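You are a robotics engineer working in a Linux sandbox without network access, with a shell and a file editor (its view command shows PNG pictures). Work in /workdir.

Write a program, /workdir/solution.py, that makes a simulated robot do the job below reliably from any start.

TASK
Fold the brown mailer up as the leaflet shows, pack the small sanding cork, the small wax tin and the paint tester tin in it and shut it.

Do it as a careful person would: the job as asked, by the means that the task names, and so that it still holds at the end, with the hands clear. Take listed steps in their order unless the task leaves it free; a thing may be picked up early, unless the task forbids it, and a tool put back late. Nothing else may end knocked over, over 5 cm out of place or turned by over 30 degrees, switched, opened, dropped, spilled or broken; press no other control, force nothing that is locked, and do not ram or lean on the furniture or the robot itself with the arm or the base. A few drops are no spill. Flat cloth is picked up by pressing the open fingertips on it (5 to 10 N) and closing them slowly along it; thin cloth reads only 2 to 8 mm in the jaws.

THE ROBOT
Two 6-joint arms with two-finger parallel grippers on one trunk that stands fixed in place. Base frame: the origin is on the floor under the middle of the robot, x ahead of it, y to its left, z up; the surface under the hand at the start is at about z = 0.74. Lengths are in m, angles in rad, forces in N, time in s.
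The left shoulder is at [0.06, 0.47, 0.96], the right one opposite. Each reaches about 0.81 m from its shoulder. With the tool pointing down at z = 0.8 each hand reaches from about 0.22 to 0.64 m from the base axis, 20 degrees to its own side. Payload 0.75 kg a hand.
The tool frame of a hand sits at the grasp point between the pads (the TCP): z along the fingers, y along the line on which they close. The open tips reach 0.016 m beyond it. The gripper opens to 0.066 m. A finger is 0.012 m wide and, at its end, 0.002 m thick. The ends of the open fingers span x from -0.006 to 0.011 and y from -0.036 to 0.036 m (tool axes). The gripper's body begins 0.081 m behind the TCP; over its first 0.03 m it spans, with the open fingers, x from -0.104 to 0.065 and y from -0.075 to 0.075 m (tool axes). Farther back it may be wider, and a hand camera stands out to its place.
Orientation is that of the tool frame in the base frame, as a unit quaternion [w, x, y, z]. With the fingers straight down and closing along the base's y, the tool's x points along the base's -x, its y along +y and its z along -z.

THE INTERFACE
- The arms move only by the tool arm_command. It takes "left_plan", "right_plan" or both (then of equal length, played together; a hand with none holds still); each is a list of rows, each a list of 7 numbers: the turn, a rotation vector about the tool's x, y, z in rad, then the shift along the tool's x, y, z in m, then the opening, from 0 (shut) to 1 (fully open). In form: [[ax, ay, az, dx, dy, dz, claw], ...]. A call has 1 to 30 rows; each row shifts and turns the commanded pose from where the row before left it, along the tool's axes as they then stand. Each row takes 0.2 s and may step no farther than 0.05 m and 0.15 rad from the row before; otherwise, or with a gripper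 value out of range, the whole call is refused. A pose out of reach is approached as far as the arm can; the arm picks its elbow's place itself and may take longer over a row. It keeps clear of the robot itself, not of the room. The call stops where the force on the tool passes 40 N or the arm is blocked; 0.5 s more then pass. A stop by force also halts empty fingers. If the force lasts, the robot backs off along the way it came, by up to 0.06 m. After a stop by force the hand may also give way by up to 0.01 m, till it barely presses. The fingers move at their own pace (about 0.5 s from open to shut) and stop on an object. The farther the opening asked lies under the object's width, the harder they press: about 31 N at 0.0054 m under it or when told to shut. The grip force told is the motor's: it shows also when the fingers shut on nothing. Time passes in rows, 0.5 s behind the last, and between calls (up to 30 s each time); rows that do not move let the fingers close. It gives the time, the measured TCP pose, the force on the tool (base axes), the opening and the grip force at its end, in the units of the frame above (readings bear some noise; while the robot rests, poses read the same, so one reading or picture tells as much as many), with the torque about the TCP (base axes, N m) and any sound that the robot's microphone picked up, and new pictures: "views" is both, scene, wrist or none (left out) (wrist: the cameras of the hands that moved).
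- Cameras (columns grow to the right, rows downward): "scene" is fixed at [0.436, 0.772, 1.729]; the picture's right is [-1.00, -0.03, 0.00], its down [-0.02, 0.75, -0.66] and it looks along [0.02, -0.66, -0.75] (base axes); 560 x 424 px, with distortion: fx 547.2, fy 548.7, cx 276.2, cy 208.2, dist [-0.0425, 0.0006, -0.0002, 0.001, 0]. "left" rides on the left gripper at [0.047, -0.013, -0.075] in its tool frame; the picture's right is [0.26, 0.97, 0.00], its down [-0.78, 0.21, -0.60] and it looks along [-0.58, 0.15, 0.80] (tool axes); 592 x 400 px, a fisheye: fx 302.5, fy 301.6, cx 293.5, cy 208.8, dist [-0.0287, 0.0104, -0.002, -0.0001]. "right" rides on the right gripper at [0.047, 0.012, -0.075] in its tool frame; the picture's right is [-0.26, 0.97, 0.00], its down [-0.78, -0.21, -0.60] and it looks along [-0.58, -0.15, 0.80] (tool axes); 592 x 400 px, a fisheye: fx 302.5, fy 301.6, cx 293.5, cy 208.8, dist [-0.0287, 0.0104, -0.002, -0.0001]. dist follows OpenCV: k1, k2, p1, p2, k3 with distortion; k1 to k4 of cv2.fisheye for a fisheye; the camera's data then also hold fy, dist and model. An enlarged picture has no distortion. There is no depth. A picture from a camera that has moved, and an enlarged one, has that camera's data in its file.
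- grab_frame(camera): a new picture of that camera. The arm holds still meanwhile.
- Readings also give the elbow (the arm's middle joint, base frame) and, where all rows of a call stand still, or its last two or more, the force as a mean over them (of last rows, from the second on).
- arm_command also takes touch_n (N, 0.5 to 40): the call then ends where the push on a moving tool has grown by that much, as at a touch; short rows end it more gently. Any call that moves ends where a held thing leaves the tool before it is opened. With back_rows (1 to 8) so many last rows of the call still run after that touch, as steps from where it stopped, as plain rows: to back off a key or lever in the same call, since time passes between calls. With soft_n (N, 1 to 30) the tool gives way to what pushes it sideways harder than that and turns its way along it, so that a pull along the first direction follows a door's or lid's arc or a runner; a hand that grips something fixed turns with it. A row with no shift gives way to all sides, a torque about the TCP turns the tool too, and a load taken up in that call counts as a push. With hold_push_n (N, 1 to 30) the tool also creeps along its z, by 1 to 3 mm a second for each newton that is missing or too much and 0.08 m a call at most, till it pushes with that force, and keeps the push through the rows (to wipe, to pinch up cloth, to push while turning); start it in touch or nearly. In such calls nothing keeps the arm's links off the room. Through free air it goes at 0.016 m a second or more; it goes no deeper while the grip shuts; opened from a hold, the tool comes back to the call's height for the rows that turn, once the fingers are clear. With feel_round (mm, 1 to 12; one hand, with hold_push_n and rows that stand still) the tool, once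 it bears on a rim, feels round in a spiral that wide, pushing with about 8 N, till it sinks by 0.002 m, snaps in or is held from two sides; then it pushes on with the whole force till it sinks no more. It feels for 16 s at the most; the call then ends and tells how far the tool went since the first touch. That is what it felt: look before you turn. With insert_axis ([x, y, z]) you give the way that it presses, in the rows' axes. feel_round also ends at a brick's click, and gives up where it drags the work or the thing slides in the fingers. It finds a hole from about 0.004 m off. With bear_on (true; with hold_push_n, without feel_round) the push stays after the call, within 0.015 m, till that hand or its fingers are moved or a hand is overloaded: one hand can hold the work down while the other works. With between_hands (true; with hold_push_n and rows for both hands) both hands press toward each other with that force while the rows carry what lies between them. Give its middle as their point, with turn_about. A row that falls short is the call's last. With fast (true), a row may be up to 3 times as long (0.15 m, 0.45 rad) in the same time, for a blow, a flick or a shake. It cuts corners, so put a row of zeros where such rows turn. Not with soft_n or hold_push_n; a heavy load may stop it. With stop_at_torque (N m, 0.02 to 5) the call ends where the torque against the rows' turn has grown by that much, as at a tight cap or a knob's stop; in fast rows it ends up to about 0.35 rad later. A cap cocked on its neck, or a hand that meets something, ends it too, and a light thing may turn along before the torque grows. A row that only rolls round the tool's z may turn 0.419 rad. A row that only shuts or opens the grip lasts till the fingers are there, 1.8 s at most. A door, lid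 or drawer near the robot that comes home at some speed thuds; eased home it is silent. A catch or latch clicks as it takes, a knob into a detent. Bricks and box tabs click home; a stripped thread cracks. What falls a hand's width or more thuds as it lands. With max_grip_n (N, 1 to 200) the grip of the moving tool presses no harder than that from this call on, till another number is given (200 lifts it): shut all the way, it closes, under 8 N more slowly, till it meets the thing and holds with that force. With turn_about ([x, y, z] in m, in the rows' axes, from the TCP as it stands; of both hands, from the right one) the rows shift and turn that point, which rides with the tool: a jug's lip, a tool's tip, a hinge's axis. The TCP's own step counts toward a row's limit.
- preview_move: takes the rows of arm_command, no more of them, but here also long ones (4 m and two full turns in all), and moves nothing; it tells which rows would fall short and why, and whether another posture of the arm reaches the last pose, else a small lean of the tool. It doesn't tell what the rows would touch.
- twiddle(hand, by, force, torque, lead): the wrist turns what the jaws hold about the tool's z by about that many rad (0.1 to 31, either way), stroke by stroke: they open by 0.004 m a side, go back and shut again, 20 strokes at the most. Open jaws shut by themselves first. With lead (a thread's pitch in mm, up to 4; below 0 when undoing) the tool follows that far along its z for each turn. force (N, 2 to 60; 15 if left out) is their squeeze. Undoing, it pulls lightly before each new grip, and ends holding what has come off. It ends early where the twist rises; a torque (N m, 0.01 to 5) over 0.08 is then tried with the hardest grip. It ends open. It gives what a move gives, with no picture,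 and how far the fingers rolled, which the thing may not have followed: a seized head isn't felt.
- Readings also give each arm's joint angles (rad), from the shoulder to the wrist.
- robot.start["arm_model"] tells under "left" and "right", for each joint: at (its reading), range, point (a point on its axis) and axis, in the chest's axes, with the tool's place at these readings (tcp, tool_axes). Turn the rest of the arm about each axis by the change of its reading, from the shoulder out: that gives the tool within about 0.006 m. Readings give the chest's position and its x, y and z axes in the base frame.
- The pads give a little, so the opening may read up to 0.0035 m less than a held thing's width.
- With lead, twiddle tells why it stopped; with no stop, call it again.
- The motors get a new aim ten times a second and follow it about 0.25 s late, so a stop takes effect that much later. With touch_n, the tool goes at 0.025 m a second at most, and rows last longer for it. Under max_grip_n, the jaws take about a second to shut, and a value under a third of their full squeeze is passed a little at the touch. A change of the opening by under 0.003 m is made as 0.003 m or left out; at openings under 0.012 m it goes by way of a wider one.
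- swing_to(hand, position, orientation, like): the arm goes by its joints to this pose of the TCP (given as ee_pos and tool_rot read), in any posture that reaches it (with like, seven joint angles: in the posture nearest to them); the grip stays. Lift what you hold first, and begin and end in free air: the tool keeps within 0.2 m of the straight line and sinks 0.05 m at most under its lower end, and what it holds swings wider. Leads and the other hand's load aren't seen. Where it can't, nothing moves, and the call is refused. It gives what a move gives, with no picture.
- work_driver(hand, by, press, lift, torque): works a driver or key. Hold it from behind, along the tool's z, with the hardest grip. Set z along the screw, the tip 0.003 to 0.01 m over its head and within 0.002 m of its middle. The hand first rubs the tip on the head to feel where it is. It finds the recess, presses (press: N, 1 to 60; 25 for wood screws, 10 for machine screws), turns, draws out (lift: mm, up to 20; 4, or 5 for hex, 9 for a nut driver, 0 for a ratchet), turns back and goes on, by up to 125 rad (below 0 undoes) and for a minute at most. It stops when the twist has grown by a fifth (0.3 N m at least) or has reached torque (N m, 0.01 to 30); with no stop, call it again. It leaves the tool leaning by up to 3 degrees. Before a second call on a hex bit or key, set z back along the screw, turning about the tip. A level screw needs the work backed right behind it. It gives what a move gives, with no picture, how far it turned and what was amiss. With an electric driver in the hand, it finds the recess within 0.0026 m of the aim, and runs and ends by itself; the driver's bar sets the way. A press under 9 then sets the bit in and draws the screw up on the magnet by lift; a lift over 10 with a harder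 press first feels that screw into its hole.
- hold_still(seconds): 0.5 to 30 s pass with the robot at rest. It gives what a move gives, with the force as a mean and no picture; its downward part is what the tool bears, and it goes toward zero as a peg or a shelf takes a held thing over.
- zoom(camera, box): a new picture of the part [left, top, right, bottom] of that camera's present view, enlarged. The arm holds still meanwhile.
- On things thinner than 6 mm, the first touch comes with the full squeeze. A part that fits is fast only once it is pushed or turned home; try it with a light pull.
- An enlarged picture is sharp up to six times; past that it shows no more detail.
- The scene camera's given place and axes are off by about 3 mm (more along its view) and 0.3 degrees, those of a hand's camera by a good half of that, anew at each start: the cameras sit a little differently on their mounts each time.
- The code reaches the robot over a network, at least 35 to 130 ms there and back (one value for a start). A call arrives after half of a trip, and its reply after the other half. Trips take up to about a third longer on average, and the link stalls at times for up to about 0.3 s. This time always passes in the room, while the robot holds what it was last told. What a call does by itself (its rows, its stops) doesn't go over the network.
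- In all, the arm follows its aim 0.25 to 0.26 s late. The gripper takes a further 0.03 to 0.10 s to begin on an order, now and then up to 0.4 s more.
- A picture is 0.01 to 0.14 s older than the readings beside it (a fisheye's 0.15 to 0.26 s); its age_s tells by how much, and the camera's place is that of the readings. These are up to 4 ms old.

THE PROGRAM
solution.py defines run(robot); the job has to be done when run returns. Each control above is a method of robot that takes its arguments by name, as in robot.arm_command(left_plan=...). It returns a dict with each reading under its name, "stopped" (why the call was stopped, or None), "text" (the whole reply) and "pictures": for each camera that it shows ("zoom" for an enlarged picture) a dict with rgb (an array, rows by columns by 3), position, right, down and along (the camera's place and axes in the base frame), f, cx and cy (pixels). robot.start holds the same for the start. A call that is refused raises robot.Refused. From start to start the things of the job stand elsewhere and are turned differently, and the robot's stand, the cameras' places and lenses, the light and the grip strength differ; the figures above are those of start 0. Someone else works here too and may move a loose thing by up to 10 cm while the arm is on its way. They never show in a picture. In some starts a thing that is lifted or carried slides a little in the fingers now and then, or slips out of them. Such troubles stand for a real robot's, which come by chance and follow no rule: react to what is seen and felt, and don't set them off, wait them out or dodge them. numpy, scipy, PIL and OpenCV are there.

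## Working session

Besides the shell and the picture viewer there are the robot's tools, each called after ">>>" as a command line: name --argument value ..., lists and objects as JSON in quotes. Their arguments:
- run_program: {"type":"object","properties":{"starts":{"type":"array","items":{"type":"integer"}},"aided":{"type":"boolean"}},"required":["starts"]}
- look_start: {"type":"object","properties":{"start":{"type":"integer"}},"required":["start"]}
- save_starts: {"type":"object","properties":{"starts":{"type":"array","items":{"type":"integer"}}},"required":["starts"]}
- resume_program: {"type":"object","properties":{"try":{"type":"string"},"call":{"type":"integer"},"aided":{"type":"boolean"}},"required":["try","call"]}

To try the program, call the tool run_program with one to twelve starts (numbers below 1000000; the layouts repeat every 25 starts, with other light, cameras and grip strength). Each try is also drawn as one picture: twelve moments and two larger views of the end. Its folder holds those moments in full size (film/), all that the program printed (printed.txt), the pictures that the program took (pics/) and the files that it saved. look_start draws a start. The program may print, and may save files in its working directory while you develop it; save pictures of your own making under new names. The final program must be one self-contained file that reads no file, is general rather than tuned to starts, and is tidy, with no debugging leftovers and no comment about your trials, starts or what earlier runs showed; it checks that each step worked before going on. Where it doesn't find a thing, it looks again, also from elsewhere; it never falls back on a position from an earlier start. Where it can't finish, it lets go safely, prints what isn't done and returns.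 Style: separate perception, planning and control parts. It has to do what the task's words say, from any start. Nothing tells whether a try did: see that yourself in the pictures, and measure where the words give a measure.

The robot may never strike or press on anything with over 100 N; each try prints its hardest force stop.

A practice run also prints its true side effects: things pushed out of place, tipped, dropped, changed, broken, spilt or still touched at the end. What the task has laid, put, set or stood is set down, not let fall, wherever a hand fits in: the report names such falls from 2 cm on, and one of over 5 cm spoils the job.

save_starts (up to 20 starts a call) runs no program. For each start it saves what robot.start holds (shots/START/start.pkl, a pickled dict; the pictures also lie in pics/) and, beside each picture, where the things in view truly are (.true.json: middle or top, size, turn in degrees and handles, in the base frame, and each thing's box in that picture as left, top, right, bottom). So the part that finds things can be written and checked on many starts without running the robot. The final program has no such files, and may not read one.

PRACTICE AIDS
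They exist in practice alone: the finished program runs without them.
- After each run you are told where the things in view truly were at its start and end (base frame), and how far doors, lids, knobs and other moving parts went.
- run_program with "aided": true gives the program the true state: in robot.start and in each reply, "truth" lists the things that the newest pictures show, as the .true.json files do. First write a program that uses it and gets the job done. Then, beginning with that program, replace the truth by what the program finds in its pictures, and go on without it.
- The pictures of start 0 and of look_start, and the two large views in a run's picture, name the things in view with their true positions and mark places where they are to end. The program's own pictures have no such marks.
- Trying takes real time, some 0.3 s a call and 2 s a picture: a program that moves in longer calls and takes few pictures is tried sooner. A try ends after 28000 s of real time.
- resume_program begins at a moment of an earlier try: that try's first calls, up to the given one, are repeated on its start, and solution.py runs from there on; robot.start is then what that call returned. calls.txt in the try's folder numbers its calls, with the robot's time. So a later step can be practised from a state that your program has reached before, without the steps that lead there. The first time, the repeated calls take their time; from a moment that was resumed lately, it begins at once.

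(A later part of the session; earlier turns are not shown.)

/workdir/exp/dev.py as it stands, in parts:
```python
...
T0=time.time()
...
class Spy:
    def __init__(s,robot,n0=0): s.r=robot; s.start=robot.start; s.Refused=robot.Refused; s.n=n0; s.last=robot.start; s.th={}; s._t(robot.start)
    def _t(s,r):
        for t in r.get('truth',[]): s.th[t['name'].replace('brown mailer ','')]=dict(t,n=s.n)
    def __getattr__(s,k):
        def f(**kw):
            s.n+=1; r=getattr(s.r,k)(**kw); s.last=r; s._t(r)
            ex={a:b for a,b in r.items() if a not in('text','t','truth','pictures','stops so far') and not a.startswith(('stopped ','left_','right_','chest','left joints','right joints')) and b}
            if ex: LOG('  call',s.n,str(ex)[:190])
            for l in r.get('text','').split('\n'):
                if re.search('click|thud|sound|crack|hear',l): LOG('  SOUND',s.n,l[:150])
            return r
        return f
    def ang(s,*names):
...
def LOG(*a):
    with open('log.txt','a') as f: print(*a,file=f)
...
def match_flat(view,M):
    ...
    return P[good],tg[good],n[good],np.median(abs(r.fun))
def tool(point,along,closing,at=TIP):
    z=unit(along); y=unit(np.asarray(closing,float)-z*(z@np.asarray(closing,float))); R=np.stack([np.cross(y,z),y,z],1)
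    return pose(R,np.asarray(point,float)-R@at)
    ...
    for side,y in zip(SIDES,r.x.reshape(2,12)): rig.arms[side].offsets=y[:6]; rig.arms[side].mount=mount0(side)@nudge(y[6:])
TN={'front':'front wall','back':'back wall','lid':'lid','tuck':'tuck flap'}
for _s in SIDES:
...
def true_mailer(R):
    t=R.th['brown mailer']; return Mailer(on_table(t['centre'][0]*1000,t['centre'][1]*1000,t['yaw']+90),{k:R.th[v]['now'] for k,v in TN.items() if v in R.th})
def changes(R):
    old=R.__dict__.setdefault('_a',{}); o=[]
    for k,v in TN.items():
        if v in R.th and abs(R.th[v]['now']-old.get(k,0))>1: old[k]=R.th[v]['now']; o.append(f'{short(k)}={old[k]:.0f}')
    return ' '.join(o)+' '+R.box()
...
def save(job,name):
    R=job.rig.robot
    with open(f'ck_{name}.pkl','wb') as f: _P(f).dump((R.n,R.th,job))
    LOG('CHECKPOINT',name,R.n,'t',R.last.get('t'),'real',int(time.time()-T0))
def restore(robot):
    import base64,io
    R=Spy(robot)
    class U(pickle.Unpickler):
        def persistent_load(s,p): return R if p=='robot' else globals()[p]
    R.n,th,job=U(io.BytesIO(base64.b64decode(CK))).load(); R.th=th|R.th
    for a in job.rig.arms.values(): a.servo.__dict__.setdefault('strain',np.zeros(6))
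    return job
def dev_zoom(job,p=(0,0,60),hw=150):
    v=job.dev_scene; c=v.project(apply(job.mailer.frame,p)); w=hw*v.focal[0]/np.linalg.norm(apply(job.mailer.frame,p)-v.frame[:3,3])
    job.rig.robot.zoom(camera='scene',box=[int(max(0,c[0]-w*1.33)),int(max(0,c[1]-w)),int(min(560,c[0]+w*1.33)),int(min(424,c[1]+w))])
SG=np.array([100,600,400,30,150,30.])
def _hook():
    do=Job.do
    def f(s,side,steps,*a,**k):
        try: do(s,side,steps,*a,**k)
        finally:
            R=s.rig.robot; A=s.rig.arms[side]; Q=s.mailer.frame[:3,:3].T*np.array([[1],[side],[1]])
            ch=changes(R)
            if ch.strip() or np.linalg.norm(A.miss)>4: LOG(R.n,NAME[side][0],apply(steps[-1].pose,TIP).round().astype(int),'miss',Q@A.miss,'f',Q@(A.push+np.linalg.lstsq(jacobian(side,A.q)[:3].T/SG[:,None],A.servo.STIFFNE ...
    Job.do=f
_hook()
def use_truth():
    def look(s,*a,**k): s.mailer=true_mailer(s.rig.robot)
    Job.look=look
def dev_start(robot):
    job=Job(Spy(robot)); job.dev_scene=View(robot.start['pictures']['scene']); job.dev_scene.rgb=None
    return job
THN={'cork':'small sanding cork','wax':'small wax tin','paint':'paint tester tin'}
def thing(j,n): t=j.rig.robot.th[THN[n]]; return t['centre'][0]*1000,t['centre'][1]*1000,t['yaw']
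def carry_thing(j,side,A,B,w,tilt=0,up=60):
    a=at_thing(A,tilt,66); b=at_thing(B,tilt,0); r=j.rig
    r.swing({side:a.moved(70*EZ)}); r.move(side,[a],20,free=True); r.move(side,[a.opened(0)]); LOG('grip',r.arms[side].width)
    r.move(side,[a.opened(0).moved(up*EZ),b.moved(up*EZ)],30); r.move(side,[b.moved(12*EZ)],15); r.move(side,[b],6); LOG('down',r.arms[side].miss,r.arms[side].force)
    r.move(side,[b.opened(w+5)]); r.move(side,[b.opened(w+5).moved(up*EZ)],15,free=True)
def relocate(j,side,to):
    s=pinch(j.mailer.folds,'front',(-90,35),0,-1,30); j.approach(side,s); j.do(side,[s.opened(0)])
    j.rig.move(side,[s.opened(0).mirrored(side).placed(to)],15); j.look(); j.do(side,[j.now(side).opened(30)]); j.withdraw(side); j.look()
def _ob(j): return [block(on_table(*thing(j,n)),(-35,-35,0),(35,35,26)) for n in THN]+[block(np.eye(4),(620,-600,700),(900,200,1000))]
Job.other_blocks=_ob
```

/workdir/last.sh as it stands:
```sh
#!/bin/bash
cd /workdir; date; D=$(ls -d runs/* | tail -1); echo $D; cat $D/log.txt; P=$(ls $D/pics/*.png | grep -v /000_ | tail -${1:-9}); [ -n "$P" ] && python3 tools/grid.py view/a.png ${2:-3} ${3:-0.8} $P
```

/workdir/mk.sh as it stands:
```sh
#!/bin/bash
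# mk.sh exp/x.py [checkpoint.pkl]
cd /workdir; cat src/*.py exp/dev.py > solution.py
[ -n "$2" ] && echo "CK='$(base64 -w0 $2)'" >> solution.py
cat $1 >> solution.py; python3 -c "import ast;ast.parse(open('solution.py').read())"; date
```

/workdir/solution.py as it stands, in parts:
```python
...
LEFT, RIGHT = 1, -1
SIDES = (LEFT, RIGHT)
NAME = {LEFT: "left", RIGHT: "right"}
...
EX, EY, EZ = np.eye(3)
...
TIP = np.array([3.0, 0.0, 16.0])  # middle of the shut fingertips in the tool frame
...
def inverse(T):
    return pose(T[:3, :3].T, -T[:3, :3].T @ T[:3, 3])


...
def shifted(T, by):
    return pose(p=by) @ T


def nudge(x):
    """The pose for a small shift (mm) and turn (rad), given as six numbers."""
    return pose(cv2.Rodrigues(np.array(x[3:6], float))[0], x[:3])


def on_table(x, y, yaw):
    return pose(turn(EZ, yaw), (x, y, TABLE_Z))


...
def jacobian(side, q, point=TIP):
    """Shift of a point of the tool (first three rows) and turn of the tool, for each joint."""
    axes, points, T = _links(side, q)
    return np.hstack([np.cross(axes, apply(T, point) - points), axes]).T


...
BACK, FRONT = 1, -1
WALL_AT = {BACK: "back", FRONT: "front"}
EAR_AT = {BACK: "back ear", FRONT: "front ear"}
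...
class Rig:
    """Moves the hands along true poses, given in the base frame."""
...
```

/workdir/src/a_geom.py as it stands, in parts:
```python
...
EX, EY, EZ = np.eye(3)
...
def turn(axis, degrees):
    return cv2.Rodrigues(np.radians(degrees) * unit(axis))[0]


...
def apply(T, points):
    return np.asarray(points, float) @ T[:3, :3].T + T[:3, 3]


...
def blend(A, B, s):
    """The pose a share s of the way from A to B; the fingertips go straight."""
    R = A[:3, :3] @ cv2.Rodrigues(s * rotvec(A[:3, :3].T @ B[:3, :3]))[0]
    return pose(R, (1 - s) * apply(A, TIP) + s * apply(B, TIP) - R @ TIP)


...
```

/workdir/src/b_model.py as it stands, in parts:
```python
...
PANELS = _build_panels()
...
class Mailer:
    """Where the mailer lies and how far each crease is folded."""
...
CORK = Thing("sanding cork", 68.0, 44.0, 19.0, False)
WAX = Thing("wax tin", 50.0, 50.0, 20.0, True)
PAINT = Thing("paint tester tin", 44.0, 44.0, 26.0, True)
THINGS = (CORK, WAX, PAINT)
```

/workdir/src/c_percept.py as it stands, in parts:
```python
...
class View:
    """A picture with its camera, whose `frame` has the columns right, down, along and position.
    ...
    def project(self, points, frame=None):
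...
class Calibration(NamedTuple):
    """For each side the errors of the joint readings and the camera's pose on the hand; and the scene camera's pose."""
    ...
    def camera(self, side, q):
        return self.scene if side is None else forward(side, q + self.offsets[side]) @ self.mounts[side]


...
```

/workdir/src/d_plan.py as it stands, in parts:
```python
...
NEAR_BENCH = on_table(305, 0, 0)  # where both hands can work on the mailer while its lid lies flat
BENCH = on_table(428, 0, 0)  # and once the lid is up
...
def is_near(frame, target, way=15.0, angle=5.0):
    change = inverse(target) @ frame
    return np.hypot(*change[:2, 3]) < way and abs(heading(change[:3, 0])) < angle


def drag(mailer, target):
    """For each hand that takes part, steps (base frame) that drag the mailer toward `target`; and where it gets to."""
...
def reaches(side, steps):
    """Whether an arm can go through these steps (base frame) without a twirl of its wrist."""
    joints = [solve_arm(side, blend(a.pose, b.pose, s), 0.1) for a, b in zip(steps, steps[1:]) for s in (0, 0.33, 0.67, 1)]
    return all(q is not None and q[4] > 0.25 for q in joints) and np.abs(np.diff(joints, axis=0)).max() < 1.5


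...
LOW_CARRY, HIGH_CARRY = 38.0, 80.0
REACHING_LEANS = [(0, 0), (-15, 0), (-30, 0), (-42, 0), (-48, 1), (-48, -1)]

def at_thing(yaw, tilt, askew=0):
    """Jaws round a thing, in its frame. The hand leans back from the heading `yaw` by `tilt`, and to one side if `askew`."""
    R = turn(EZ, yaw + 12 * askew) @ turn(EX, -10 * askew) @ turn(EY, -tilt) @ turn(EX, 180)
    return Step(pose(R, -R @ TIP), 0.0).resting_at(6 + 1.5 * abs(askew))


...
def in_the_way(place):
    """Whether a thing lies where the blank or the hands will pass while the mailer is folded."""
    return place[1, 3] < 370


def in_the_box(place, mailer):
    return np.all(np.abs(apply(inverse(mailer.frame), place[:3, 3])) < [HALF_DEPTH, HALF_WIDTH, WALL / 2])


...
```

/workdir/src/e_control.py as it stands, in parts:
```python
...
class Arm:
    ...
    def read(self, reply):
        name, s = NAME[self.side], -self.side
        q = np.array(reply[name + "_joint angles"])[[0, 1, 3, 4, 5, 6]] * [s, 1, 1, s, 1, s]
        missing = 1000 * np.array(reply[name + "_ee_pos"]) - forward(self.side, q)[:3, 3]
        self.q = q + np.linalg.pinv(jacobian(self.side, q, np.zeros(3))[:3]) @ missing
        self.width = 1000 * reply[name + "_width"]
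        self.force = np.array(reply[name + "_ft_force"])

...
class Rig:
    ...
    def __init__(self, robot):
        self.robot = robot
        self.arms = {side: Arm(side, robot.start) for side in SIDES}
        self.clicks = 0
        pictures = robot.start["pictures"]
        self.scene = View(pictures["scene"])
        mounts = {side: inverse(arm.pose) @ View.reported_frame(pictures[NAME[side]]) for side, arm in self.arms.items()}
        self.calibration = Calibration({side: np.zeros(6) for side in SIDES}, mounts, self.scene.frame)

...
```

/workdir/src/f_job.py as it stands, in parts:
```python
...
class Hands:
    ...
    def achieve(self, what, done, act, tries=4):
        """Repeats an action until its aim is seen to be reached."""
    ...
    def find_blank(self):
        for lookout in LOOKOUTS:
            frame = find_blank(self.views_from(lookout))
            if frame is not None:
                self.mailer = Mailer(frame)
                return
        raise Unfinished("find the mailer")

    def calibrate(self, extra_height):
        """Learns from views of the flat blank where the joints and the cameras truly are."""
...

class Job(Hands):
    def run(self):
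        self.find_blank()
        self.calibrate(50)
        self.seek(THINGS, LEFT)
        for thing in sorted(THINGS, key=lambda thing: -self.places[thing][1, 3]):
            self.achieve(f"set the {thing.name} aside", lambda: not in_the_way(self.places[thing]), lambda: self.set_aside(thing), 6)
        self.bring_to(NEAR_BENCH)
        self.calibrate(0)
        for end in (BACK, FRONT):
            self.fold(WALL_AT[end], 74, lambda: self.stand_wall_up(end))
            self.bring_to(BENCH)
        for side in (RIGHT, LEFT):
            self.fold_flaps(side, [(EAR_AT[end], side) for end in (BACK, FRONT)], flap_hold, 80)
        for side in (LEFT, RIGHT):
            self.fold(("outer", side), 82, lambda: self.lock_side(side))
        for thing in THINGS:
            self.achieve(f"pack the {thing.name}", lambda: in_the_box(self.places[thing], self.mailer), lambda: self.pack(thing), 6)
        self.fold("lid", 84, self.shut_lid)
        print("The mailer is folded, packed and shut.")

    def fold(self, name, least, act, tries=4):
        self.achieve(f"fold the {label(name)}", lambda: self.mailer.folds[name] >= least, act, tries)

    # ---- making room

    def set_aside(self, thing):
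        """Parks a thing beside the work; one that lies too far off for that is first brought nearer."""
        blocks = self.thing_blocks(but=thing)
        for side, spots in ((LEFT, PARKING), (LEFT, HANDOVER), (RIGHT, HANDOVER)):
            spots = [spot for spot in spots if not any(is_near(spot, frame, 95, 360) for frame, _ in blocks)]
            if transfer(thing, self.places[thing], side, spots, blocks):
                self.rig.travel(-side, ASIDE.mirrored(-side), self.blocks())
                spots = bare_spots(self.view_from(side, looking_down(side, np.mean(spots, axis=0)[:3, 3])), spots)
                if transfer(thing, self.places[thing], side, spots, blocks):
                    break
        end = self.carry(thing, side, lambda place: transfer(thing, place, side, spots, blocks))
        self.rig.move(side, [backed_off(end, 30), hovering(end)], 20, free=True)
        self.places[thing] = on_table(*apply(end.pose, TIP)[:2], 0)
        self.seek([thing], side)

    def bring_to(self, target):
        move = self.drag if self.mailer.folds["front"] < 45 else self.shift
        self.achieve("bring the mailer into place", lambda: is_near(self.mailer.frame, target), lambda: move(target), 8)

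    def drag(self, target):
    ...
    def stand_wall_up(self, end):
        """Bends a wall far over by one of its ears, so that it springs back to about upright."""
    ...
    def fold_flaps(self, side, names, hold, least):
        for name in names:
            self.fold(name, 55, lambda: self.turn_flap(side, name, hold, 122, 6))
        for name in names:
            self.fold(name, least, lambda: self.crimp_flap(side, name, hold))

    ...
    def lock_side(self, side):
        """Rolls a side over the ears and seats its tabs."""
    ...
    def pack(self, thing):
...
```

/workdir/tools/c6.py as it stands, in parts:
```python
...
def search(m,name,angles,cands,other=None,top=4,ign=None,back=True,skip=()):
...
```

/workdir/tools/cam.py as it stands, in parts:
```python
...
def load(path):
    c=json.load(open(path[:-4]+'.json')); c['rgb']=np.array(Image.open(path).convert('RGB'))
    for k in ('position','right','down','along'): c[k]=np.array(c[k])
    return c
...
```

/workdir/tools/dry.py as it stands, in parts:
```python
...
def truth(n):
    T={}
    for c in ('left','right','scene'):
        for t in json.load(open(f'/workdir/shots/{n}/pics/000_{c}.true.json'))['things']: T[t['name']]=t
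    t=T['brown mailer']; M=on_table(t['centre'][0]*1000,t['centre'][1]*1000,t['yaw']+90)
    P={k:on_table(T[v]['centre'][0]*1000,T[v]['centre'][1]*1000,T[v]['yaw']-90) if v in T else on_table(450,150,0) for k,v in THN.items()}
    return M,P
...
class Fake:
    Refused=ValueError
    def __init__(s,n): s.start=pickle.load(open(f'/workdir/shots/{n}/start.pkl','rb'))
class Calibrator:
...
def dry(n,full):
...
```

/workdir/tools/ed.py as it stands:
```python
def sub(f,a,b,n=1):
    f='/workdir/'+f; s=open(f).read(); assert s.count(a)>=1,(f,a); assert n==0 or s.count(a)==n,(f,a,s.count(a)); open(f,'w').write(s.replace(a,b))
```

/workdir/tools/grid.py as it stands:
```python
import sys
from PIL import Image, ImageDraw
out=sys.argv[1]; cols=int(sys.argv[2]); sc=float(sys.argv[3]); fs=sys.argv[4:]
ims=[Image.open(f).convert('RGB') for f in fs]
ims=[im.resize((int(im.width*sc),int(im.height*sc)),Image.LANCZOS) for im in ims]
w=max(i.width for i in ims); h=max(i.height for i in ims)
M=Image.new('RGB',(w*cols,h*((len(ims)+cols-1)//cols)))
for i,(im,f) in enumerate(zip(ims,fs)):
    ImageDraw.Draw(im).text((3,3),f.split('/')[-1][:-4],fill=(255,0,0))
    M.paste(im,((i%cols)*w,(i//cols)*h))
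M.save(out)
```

```bash
cd /workdir && cat > /tmp/e.py <<'E'
exec(open('/workdir/tools/ed.py').read())
P='src/d_plan.py'
sub(P,'(-48, 1), (-48, -1)]','(-47, 1), (-47, -1)]')
sub(P,'yaw + 12 * askew) @ turn(EX, -10 * askew)','yaw + 14 * askew) @ turn(EX, -13 * askew)'); sub(P,'6 + 1.5 * abs(askew)','6 + 3 * abs(askew)')
sub(P,'blend(a.pose, b.pose, s), 0.1)','blend(a.pose, b.pose, s), 0.06)')
E
python3 /tmp/e.py; python3 tools/dry.py $(seq 0 24) 2>&1 | cut -c1-200
cat > /tmp/t.py <<'E'
__name__='x'
exec(open('/workdir/tools/dry.py').read())
ims=[]
for n in (1,4,7,9,13,20,21,22,23,24):
    s=pickle.load(open(f'/workdir/shots/{n}/start.pkl','rb')); v=View(s['pictures']['scene']); S=3.2
    xs=np.arange(900,-50,-S); ys=np.arange(600,-600,-S)
    P=np.stack([*np.meshgrid(xs,ys,indexing='ij'),np.full((len(xs),len(ys)),740.)],-1)
    p=v.project(P).astype(np.float32); im=cv2.remap(v.rgb[...,::-1].copy(),p[...,0],p[...,1],cv2.INTER_LINEAR)
    px=lambda p:np.c_[(600-p[:,1])/S,(900-p[:,0])/S].astype(np.int32)
    M=truth(n)[0]; mask=np.zeros(im.shape[:2],np.uint8)
    while not is_near(M,NEAR_BENCH):
        paths,N=drag(Mailer(M),NEAR_BENCH)
        for t in np.linspace(0,1,12):
            for pn in PANELS.values(): cv2.fillPoly(mask,[px(apply(blend(M,N,t),np.c_[pn.polygon,pn.polygon[:,0]*0]))],1)
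        for sd,pa in paths.items(): cv2.polylines(im,[px(np.array([x.lowest for x in pa]))],0,(255,0,0) if sd>0 else (0,0,255))
        M=N
    cv2.drawContours(im,cv2.findContours(mask,0,1)[0],-1,(0,255,0)); cv2.putText(im,str(n),(3,18),0,.6,(0,255,255),2); ims.append(im)
cv2.imwrite('view/a.png',np.vstack([np.hstack(ims[i:i+5]) for i in range(0,len(ims),5)]))
E
python3 /tmp/t.py
```

```text
0 t252 pics 51 cpu1 [13, 13] pL15>[330 400] sL48>[370  20] sL0>[330 500] wL0>[430 400] drag2
1 t215 pics 47 cpu1 [12, 13] pL0>[330 400] wL0>[330 500] sL0>[430 400] drag2
2 t217 pics 47 cpu1 [12, 13] wL0>[330 400] sL0>[330 500] pL0>[430 400] drag2
3 t216 pics 48 cpu1 [13, 13] sL0>[330 400] wL0>[330 500] pL30>[430 400] drag2
4 t241 pics 50 cpu1 [12, 13] wL0>[330 400] pL30>[330 500] sL0>[430 400] drag1 drag2
5 t211 pics 46 cpu1 [11, 13] wL0>[330 400] pL0>[330 500] sL0>[430 400] drag2
6 t213 pics 47 cpu1 [12, 13] sL0>[330 400] pL0>[330 500] wL0>[430 400] drag2
/workdir/tools/dry.py:31: RuntimeWarning: invalid value encountered in arccos
  if st.opening>th.width: del S['held'][th]; S['log'].append(f"{th.name[0]}{'LR'[side<0]}{np.degrees(np.arccos(-st.pose[2,2])):.0f}>{p[:2,3].round().astype(int)}")
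7 t211 pics 47 cpu1 [12, 13] wL0>[330 400] sL0>[330 500] pLnan>[430 400] drag2
8 t212 pics 47 cpu1 [12, 13] pL0>[330 400] wL0>[330 500] sL0>[430 400] drag1
9 t240 pics 51 cpu1 [13, 13] sL0>[330 400] wL0>[330 500] pL30>[430 400] drag1 drag2 find_blank/views_from/travel:L limit
10 t198 pics 45 cpu1 [10, 13] wL0>[330 400] pL0>[330 500] sL0>[430 400] drag2
11 t211 pics 47 cpu1 [12, 13] pL0>[330 400] sL0>[330 500] wL0>[430 400] drag2
12 t229 pics 48 cpu1 [13, 13] sL0>[330 400] pL0>[330 500] wL0>[430 400] drag2
13 t261 pics 54 cpu1 [13, 13] wL0>[330 400] pL0>[330 500] sR30>[320  20] sL0>[430 400] drag1 drag2
14 t244 pics 50 cpu1 [12, 13] wL0>[330 400] pL15>[330 500] sR15>[320  20] sL0>[430 400] drag2
15 t224 pics 48 cpu1 [13, 13] sL0>[330 400] pL0>[330 500] wLnan>[430 400] drag2
16 t205 pics 47 cpu1 [12, 13] sL0>[330 400] pL0>[330 500] wL0>[430 400] drag2
17 t207 pics 47 cpu1 [12, 13] wL0>[330 400] pL0>[330 500] sL0>[430 400] drag2
18 t235 pics 51 cpu1 [13, 13] sL0>[330 400] pL15>[330 500] wL0>[430 400] drag1 drag2
19 t224 pics 48 cpu1 [13, 13] sL0>[330 425] pL0>[330 525] wL0>[430 400] drag2
20 t237 pics 51 cpu1 [13, 13] pL0>[330 400] sL0>[330 500] wL0>[430 400] drag1 drag2
21 t253 pics 53 cpu1 [12, 13] pL0>[330 400] wL0>[330 500] sL0>[430 400] drag1 drag2 drag2
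22 t212 pics 47 cpu1 [12, 13] sL0>[330 400] wL0>[330 500] pL15>[430 400] drag2
23 t254 pics 52 cpu1 [11, 13] wL0>[330 400] pL0>[330 500] sL30>[430 400] drag2 drag2 drag2
24 t243 pics 52 cpu1 [11, 13] wL0>[330 400] pL0>[330 500] sL0>[430 400] drag1 drag2 drag2
```

View /workdir/view/a.png

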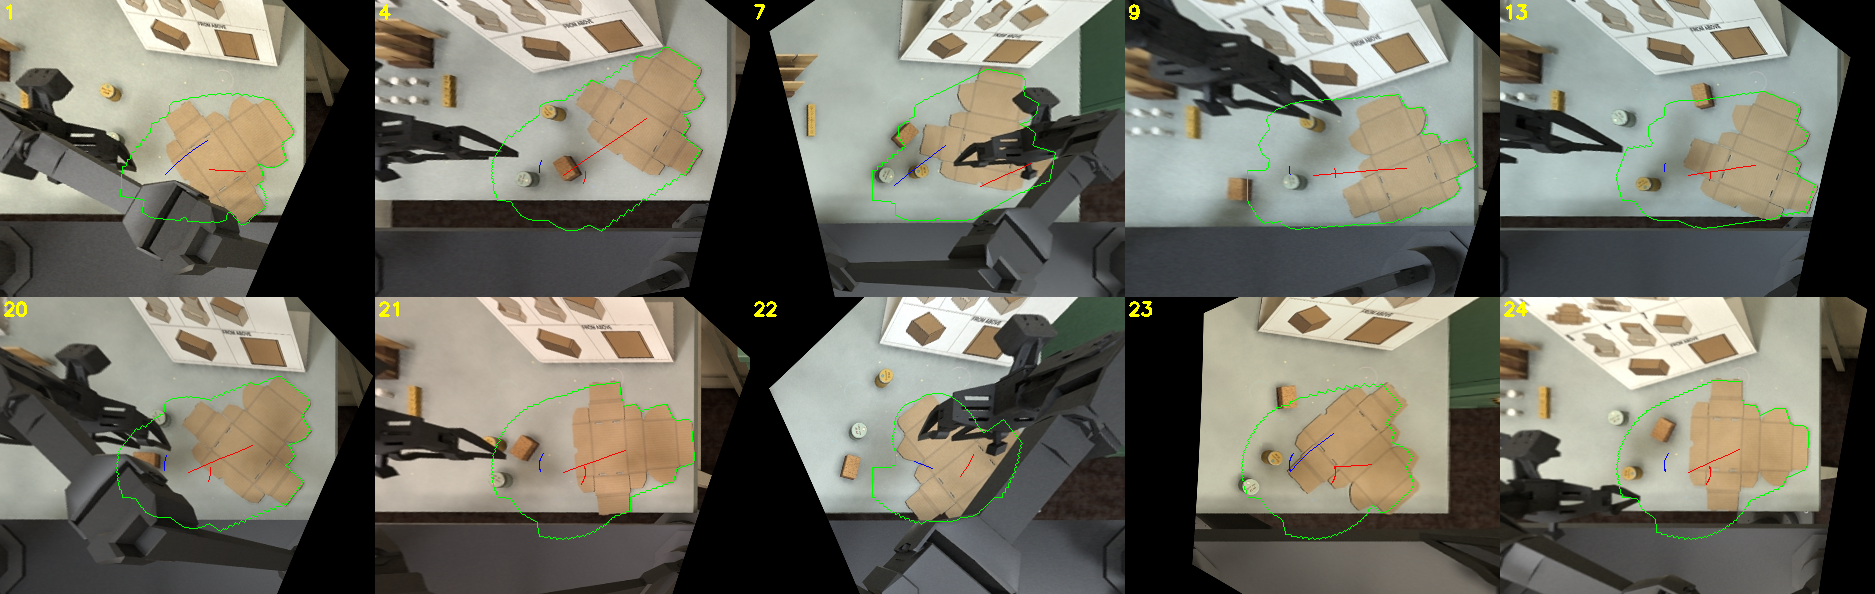

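```bash
cd /workdir && cat > /tmp/e.py <<'E'
exec(open('/workdir/tools/ed.py').read())
J='src/f_job.py'
s=open('/workdir/'+J).read(); a=s.index('class Job(Hands):'); b=s.index('    def fold(self')
s=s[:a]+'''class Job(Hands):
    def run(self):
        for stage in (self.survey, self.make_room, self.fold_walls, self.fold_ears, self.fold_sides, self.pack_things, self.shut):
            stage()
        print("The mailer is folded, packed and shut.")

    def survey(self):
        self.find_blank()
        self.calibrate(50)
        self.seek(THINGS, LEFT)

    def make_room(self):
        for thing in sorted(THINGS, key=lambda thing: -self.places[thing][1, 3]):
            self.achieve(f"set the {thing.name} aside", lambda: not in_the_way(self.places[thing]), lambda: self.set_aside(thing), 6)
        self.bring_to(NEAR_BENCH)
        self.calibrate(0)

    def fold_walls(self):
        for end in (BACK, FRONT):
            self.fold(WALL_AT[end], 72, lambda: self.stand_wall_up(end))
            self.bring_to(BENCH)

    def fold_ears(self):
        for side in (RIGHT, LEFT):
            self.fold_flaps(side, [(EAR_AT[end], side) for end in (BACK, FRONT)], flap_hold, 80)

    def fold_sides(self):
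        for side in (LEFT, RIGHT):
            self.fold(("outer", side), 82, lambda: self.lock_side(side))

    def pack_things(self):
        for thing in THINGS:
            self.achieve(f"pack the {thing.name}", lambda: in_the_box(self.places[thing], self.mailer), lambda: self.pack(thing), 6)

    def shut(self):
        self.fold("lid", 84, self.shut_lid)

'''+s[b:]
open('/workdir/'+J,'w').write(s)
d=open('/workdir/exp/dev.py').read()
a=d.index('def tool('); b=d.index("TN={'front'"); d=d[:a]+d[b:]
d=d[:d.index('def dev_zoom')]
d=d.replace("    for a in job.rig.arms.values(): a.servo.__dict__.setdefault('strain',np.zeros(6))\n","")
d=d.replace("LOG('CHECKPOINT',name,R.n,'t',R.last.get('t'),'real',int(time.time()-T0))","pass")
d+='''SG=np.array([100,600,400,30,150,30.])
THN={CORK:'small sanding cork',WAX:'small wax tin',PAINT:'paint tester tin'}
G={}
def true_place(R,th):
    t=R.th.get(THN[th])
    return t and shifted(on_table(t['centre'][0]*1000,t['centre'][1]*1000,t['yaw']-90),EZ*(t['foot_top_z'][0]*1000-740))
def record(kind,views,**k):
    R=G['R']; V=[]
    for v in views: V.append(dict(v.__dict__,rgb=cv2.imencode('.png',v.rgb)[1].tobytes())); [V[-1].pop(x) for x in list(V[-1]) if x not in('rgb','arms','side','q','focal','centre','model','dist','frame')]
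    m=true_mailer(R); j=G['job']
    pickle.dump(dict(k,kind=kind,views=V,frame=m.frame,folds=m.folds,th=R.th,n=R.n,prior=j.mailer and (j.mailer.frame,j.mailer.folds),holds=j.holds,places={t.name:p for t,p in j.places.items()},cal=tuple(j.rig.calibration)),open(f'rec_{R.n:04d}_{kind}.pkl','wb'))
class TrueCalibrator:
    def __init__(s,c): s.c=c; s.obs=[]
    def refined(s,views,frame):
        record('cal',views); M=true_mailer(G['R']).frame; c=s.c
        for v in views:
            if v.side is None: continue
            try: P,tg,n,e=match_flat(v,M)
            except Exception as ex: LOG(repr(ex)); continue
            v.rgb=None
            if e<.35 and len(P)>60: s.obs.append((v,apply(M,P),tg,n))
        sig=np.tile([.03]*6+[1.2]*3+[.003]*3,2)
        mk=lambda x: Calibration({sd:y[:6] for sd,y in zip(SIDES,x.reshape(2,12))},{sd:c.mounts[sd]@nudge(y[6:]) for sd,y in zip(SIDES,x.reshape(2,12))},c.scene)
        def res(x):
            k=mk(x); return np.concatenate([x/sig*1.5]+[((v.project(P,k.camera(v.side,v.q))-tg)*n).sum(1) for v,P,tg,n in s.obs])
        x=least_squares(res,np.zeros(24),x_scale=sig,loss='soft_l1',f_scale=3).x
        r=least_squares(res,x,x_scale=sig,loss='cauchy'); LOG('calib',len(s.obs),r.x/sig,'%.2f'%np.median(abs(r.fun)))
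        return mk(r.x)
def use_truth():
    def fb(views): record('blank',views); return true_mailer(G['R']).frame
    def fm(views,m,loose): record('fit',views,loose=loose); return true_mailer(G['R'])
    def ft(th,view,m,near): record('thing',[view]); return true_place(G['R'],th)
    def bs(view,spots): record('bare',[view],spots=spots); return spots
    globals().update(find_blank=fb,fit_mailer=fm,find_thing=ft,bare_spots=bs,Calibrator=TrueCalibrator)
def _hook():
    follow=Rig.follow
    def f(s,paths,*a,**k):
        try: follow(s,paths,*a,**k)
        finally:
            for side,steps in paths.items():
                R=s.robot; A=s.arms[side]; F=G['job'].mailer.frame; Q=F[:3,:3].T*np.array([[1],[side],[1]]); ch=changes(R)
                if ch.strip() or np.linalg.norm(A.miss)>4: LOG('   ',R.n,NAME[side][0],(Q@(apply(steps[-1].pose,TIP)-F[:3,3])).round().astype(int),'m',(Q@A.miss).round().astype(int),'f',(Q@(A.push+np.linalg.lstsq(jacobian(side,A.q)[:3].T/SG[:,None],A.servo.STIFFNESS*(A.servo.aim-A.q)/SG,rcond=None)[0])).round().astype(int),'w%.0f'%A.width,ch)
    Rig.follow=f
    def wrap(name,ck):
        g=getattr(Job,name)
        def h(s,*a,**k):
            R=s.rig.robot
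            if ck=='stage': s.stage=name
            if ck: save(s,'%04d'%R.n)
            LOG('#',R.n,name,*[getattr(x,'__name__',getattr(x,'name',x)) for x in a if not isinstance(x,np.ndarray)],'| t',R.t,'real',int(time.time()-T0),changes(R))
            return g(s,*a,**k)
        setattr(Job,name,h)
    for n in STAGES: wrap(n,'stage')
    for n in 'set_aside drag shift nip_ear raise_wall stand_wall_up turn_flap crimp_flap nip_side raise_side lock_side pack shut_lid'.split(): wrap(n,True)
    for n in ('let_go',): wrap(n,False)
    seek=Job.seek
    def sk(s,things,side):
        seek(s,things,side); R=s.rig.robot
        for th in things:
            t=R.th.get(THN[th])
            if t: LOG('    seen',th.name,np.array(t['centre'])*1000,t['yaw'],t['tilt'],'in box',apply(inverse(true_mailer(R).frame),np.array(t['centre'])*1000).round() if s.stage=='pack_things' else '')
    Job.seek=sk
STAGES='survey make_room fold_walls fold_ears fold_sides pack_things shut'.split()
_hook()
def print(*a): LOG('!!',*a)
def dev_run(robot,until=None,before=None):
    import traceback
    if 'CK' in globals(): job=restore(robot)
    else: job=Job(Spy(robot)); job.stage='survey'; job.rig.scene.rgb=np.broadcast_to(np.zeros((),bool),job.rig.scene.rgb.shape[:2]+(0,))
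    G.update(job=job,R=job.rig.robot)
    try:
        if before: before(job)
        for st in STAGES[STAGES.index(job.stage):]:
            getattr(job,st)()
            if st==until: break
        LOG('DONE',G['R'].n,G['R'].t,'real',int(time.time()-T0),changes(G['R'])); save(job,'%04d'%G['R'].n)
    except Exception: LOG('FAILED',G['R'].n,traceback.format_exc()[-700:])
'''
d=d.replace("s.th={}; s._t(robot.start)","s.th={}; s.t=0; s._t(robot.start)").replace("    def _t(s,r):\n","    def _t(s,r):\n        s.t=int(r.get('t') or s.t)\n")
d=d.replace("""            for l in r.get('text','').split('\\n'):
                if re.search('click|thud|sound|crack|hear',l): LOG('  SOUND',s.n,l[:150])
""","")
open('/workdir/exp/dev.py','w').write(d)
E
python3 /tmp/e.py; mkdir -p old/exp; mv exp/e[0-9]*.py exp/lib*.py old/exp/
cat > exp/full.py <<'E'
def run(robot):
    use_truth(); dev_run(robot)
E
./mk.sh exp/full.py; python3 -c "
exec(open('/workdir/solution.py').read())"
cat > exp/x.py <<'E'
def run(robot):
    use_truth(); dev_run(robot,'survey')
E
./mk.sh exp/x.py
```

```text
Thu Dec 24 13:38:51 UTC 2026
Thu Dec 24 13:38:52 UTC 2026
```

>>> run_program --starts '[104]' --aided true

```text
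start 104: the program crashed; ended at 0 s after 0 calls; force stops 0; side effects: none; picture: runs/055_start104/film.png
truly, at the start (base frame, m): brown mailer middle [0.493, -0.242, 0.741], turned -123.0 degrees; small sanding cork middle [0.36, -0.024, 0.749], turned 121.0 degrees; brown mailer inside top [0.496, -0.244, 0.743], turned -123.0 degrees; small wax tin middle [0.326, 0.1, 0.75], turned 162.0 degrees; paint tester tin middle [0.533, 0.013, 0.753], turned -138.0 degrees; brown mailer front wall middle [0.423, -0.197, 0.741], turned to 0.0 degrees (shut 90.0, open 0.0); brown mailer right front ear middle [0.365, -0.289, 0.741], turned to -0.0 degrees (shut 90.0, open 0.0); brown mailer right outer wall middle [0.429, -0.341, 0.741], turned to -0.0 degrees (shut 90.0, open 0.0); brown mailer right wall top middle [0.412, -0.368, 0.741], turned to 0.0 degrees (shut 90.0, open 0.0); brown mailer right inner wall middle [0.395, -0.395, 0.741], turned to 0.0 degrees (shut 90.0, open 0.0); brown mailer left front ear middle [0.483, -0.106, 0.741], turned to -0.0 degrees (shut 90.0, open 0.0); brown mailer right back ear middle [0.503, -0.377, 0.741], turned to 0.0 degrees (shut 90.0, open 0.0); brown mailer back wall middle [0.563, -0.287, 0.741], turned to -0.0 degrees (shut 90.0, open 0.0); brown mailer left outer wall middle [0.556, -0.143, 0.741], turned to -0.0 degrees (shut 90.0, open 0.0); brown mailer left wall top middle [0.574, -0.116, 0.741], turned to 0.0 degrees (shut 90.0, open 0.0); brown mailer left back ear middle [0.62, -0.195, 0.741], turned to 0.0 degrees (shut 90.0, open 0.0)
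truly, at the end (base frame, m): brown mailer middle [0.493, -0.242, 0.741], turned -123.0 degrees; small sanding cork middle [0.36, -0.024, 0.749], turned 121.0 degrees; brown mailer inside top [0.496, -0.244, 0.743], turned -123.0 degrees; small wax tin middle [0.326, 0.1, 0.75], turned 162.0 degrees; paint tester tin middle [0.533, 0.013, 0.753], turned -138.0 degrees; brown mailer front wall middle [0.423, -0.197, 0.741], turned to 0.0 degrees (shut 90.0, open 0.0); brown mailer right front ear middle [0.365, -0.289, 0.741], turned to -0.0 degrees (shut 90.0, open 0.0); brown mailer right outer wall middle [0.429, -0.341, 0.741], turned to -0.0 degrees (shut 90.0, open 0.0); brown mailer right wall top middle [0.412, -0.368, 0.741], turned to 0.0 degrees (shut 90.0, open 0.0); brown mailer right inner wall middle [0.395, -0.395, 0.741], turned to 0.0 degrees (shut 90.0, open 0.0); brown mailer left front ear middle [0.483, -0.106, 0.741], turned to -0.0 degrees (shut 90.0, open 0.0); brown mailer right back ear middle [0.503, -0.377, 0.741], turned to 0.0 degrees (shut 90.0, open 0.0); brown mailer back wall middle [0.563, -0.287, 0.741], turned to -0.0 degrees (shut 90.0, open 0.0); brown mailer left outer wall middle [0.556, -0.143, 0.741], turned to -0.0 degrees (shut 90.0, open 0.0); brown mailer left wall top middle [0.574, -0.116, 0.741], turned to 0.0 degrees (shut 90.0, open 0.0); brown mailer left back ear middle [0.62, -0.195, 0.741], turned to 0.0 degrees (shut 90.0, open 0.0)
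truly, parts that move: brown mailer front wall turns from 90 (shut) to 0 (open) degrees: 0 at the start, 0 to 0 on the way, 0 at the end; brown mailer right front ear turns from 90 (shut) to 0 (open) degrees: -0 at the start, -0 to -0 on the way, -0 at the end; brown mailer right outer wall turns from 90 (shut) to 0 (open) degrees: -0 at the start, -0 to -0 on the way, -0 at the end; brown mailer right wall top turns from 90 (shut) to 0 (open) degrees: 0 at the start, 0 to 0 on the way, 0 at the end; brown mailer right inner wall turns from 90 (shut) to 0 (open) degrees: 0 at the start, 0 to 0 on the way, 0 at the end; brown mailer left front ear turns from 90 (shut) to 0 (open) degrees: -0 at the start, -0 to -0 on the way, -0 at the end; brown mailer right back ear turns from 90 (shut) to 0 (open) degrees: 0 at the start, 0 to 0 on the way, 0 at the end; brown mailer back wall turns from 90 (shut) to 0 (open) degrees: -0 at the start, -0 to -0 on the way, -0 at the end
Traceback (most recent call last):
  File "solution.py", line 1691, in dev_run
    getattr(job,st)()
    ~~~~~~~~~~~~~~~^^
  File "solution.py", line 1667, in h
    LOG('#',R.n,name,*[getattr(x,'__name__',getattr(x,'name',x)) for x in a if not isinstance(x,np.ndarray)],'| t',R.t,'real',int(time.time()-T0),changes(R))
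    ~~~^^^^^^^^^^^^^^^^^^^^^^^^^^^^^^^^^^^^^^^^^^^^^^^^^^^^^^^^^^^^^^^^^^^^^^^^^^^^^^^^^^^^^^^^^^^^^^^^^^^^^^^^^^^^^^^^^^^^^^^^^^^^^^^^^^^^^^^^^^^^^^^^^^^^^^
  File "solution.py", line 1568, in LOG
    with open('log.txt','a') as f: print(*a,file=f)
                                   ~~~~~^^^^^^^^^^^
TypeError: print() got an unexpected keyword argument 'file'

During handling of the above exception, another exception occurred:

Traceback (most recent call last):
  File "solution.py", line 1696, in run
    use_truth(); dev_run(robot,'survey')
                 ~~~~~~~^^^^^^^^^^^^^^^^
  File "solution.py", line 1694, in dev_run
    except Exception: LOG('FAILED',G['R'].n,traceback.format_exc()[-700:])
                      ~~~^^^^^^^^^^^^^^^^^^^^^^^^^^^^^^^^^^^^^^^^^^^^^^^^^
  File "solution.py", line 1568, in LOG
    with open('log.txt','a') as f: print(*a,file=f)
                                   ~~~~~^^^^^^^^^^^
TypeError: print() got an unexpected keyword argument 'file'
```

```bash
cd /workdir && ./last.sh 20 5 0.6; D=$(ls -d runs/* | tail -1); ls -la $D | head -30; ls $D/pics | wc -l; tail -2 $D/calls.txt
```

```text
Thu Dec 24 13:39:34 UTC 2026
runs/055_start104
total 916
drwxr-xr-x  4 agent agent   4096 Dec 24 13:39 .
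drwxr-xr-x 60 agent agent   4096 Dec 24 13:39 ..
-rw-r--r--  1 agent agent  15606 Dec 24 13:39 ck_0000.pkl
drwxr-xr-x  2 agent agent   4096 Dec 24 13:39 film
-rw-r--r--  1 agent agent 819296 Jan  1  1970 film.png
-rw-r--r--  1 agent agent      0 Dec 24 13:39 log.txt
drwxr-xr-x  2 agent agent   4096 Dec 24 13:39 pics
-rw-r--r--  1 agent agent   1525 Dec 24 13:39 printed.txt
-rw-r--r--  1 agent agent  74886 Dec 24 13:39 solution.py
6tail: cannot open 'runs/055_start104/calls.txt' for reading: No such file or directory
```

```bash
cd /workdir && python3 - <<'E'
exec(open('/workdir/tools/ed.py').read())
sub('exp/dev.py',"print(*a,file=f)","f.write(' '.join(map(str,a))+'\\n')")
E
./mk.sh exp/x.py
```

```text
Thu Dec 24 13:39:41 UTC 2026
```

>>> run_program --starts '[104]' --aided true

```text
start 104: the program ran to its end; ended at 86 s after 49 calls; force stops 0; side effects: none; picture: runs/056_start104/film.png
truly, at the start (base frame, m): brown mailer middle [0.493, -0.242, 0.741], turned -123.0 degrees; small sanding cork middle [0.36, -0.024, 0.749], turned 121.0 degrees; brown mailer inside top [0.496, -0.244, 0.743], turned -123.0 degrees; small wax tin middle [0.326, 0.1, 0.75], turned 162.0 degrees; paint tester tin middle [0.533, 0.013, 0.753], turned -138.0 degrees; brown mailer front wall middle [0.423, -0.197, 0.741], turned to 0.0 degrees (shut 90.0, open 0.0); brown mailer right front ear middle [0.365, -0.289, 0.741], turned to -0.0 degrees (shut 90.0, open 0.0); brown mailer right outer wall middle [0.429, -0.341, 0.741], turned to -0.0 degrees (shut 90.0, open 0.0); brown mailer right wall top middle [0.412, -0.368, 0.741], turned to 0.0 degrees (shut 90.0, open 0.0); brown mailer right inner wall middle [0.395, -0.395, 0.741],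 turned to 0.0 degrees (shut 90.0, open 0.0); brown mailer left front ear middle [0.483, -0.106, 0.741], turned to -0.0 degrees (shut 90.0, open 0.0); brown mailer right back ear middle [0.503, -0.377, 0.741], turned to 0.0 degrees (shut 90.0, open 0.0); brown mailer back wall middle [0.563, -0.287, 0.741], turned to -0.0 degrees (shut 90.0, open 0.0); brown mailer left outer wall middle [0.556, -0.143, 0.741], turned to -0.0 degrees (shut 90.0, open 0.0); brown mailer left wall top middle [0.574, -0.116, 0.741], turned to 0.0 degrees (shut 90.0, open 0.0); brown mailer left back ear middle [0.62, -0.195, 0.741], turned to 0.0 degrees (shut 90.0, open 0.0)
truly, at the end (base frame, m): brown mailer middle [0.493, -0.242, 0.741], turned -123.0 degrees; small sanding cork middle [0.36, -0.024, 0.749], turned 121.0 degrees; brown mailer inside top [0.496, -0.244, 0.743], turned -123.0 degrees; small wax tin middle [0.326, 0.1, 0.75], turned 162.0 degrees; paint tester tin middle [0.533, 0.013, 0.753], turned -138.0 degrees; brown mailer front wall middle [0.423, -0.197, 0.741], turned to 0.0 degrees (shut 90.0, open 0.0); brown mailer right front ear middle [0.365, -0.289, 0.741], turned to -0.0 degrees (shut 90.0, open 0.0); brown mailer left front ear middle [0.483, -0.106, 0.741], turned to -0.0 degrees (shut 90.0, open 0.0); brown mailer right outer wall middle [0.429, -0.341, 0.741], turned to -0.0 degrees (shut 90.0, open 0.0); brown mailer left outer wall middle [0.556, -0.143, 0.741], turned to -0.0 degrees (shut 90.0, open 0.0); brown mailer right wall top middle [0.412, -0.368, 0.741], turned to 0.0 degrees (shut 90.0, open 0.0); brown mailer back wall middle [0.563, -0.287, 0.741], turned to -0.0 degrees (shut 90.0, open 0.0); brown mailer left wall top middle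 [0.574, -0.116, 0.741], turned to 0.0 degrees (shut 90.0, open 0.0); brown mailer right inner wall middle [0.395, -0.395, 0.741], turned to 0.0 degrees (shut 90.0, open 0.0); brown mailer right back ear middle [0.503, -0.377, 0.741], turned to 0.0 degrees (shut 90.0, open 0.0); brown mailer left back ear middle [0.62, -0.195, 0.741], turned to 0.0 degrees (shut 90.0, open 0.0)
truly, parts that move: brown mailer front wall turns from 90 (shut) to 0 (open) degrees: 0 at the start, 0 to 0 on the way, 0 at the end; brown mailer right front ear turns from 90 (shut) to 0 (open) degrees: -0 at the start, -0 to -0 on the way, -0 at the end; brown mailer right outer wall turns from 90 (shut) to 0 (open) degrees: -0 at the start, -0 to -0 on the way, -0 at the end; brown mailer right wall top turns from 90 (shut) to 0 (open) degrees: 0 at the start, 0 to 0 on the way, 0 at the end; brown mailer right inner wall turns from 90 (shut) to 0 (open) degrees: 0 at the start, 0 to 0 on the way, 0 at the end; brown mailer left front ear turns from 90 (shut) to 0 (open) degrees: -0 at the start, -0 to -0 on the way, -0 at the end; brown mailer right back ear turns from 90 (shut) to 0 (open) degrees: 0 at the start, 0 to 0 on the way, 0 at the end; brown mailer back wall turns from 90 (shut) to 0 (open) degrees: -0 at the start, -0 to -0 on the way, -0 at the end
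```

```bash
cd /workdir && ./last.sh 20 5 0.6; D=$(ls -d runs/* | tail -1); ls -la $D | head -30; ls $D/pics | wc -l; tail -2 $D/calls.txt
```

```text
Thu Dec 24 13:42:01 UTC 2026
runs/056_start104
# 0 survey | t 0 real 0  box 493 -242 741 yaw -123 tilt 0
calib 11 [-0.2  0.2  0.   1.   0.1 -2.6  0.8  0.   2.5 -0.   0.5  0.2  0.3  0.2 -0.6 -1.4  2.2 -1.3 -0.7 -2.4  6.7  1.4  0.6  0.3] 0.40
    seen sanding cork [360. -24. 749.] 121.0 0 in box 
    seen wax tin [326. 100. 750.] 162.0 0 in box 
    seen paint tester tin [533.  13. 753.] -138.0 0 in box 
DONE 49 85 real 101  
total 7680
drwxr-xr-x  4 agent agent    4096 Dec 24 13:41 .
drwxr-xr-x 61 agent agent    4096 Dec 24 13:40 ..
-rw-r--r--  1 agent agent    1010 Jan  1  1970 calls.txt
-rw-r--r--  1 agent agent   15606 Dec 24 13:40 ck_0000.pkl
-rw-r--r--  1 agent agent  215493 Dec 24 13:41 ck_0049.pkl
drwxr-xr-x  2 agent agent    4096 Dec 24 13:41 film
-rw-r--r--  1 agent agent 1307038 Jan  1  1970 film.png
-rw-r--r--  1 agent agent     381 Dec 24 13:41 log.txt
drwxr-xr-x  2 agent agent    4096 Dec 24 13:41 pics
-rw-r--r--  1 agent agent       0 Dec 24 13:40 printed.txt
-rw-r--r--  1 agent agent 1003194 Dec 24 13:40 rec_0006_blank.pkl
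-rw-r--r--  1 agent agent 3854055 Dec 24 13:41 rec_0041_cal.pkl
-rw-r--r--  1 agent agent 1004482 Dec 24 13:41 rec_0047_fit.pkl
-rw-r--r--  1 agent agent  351451 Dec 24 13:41 rec_0049_thing.pkl
-rw-r--r--  1 agent agent   74904 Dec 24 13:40 solution.py
44
48 85.5 s hold_still
49 85.5 s grab_frame
```

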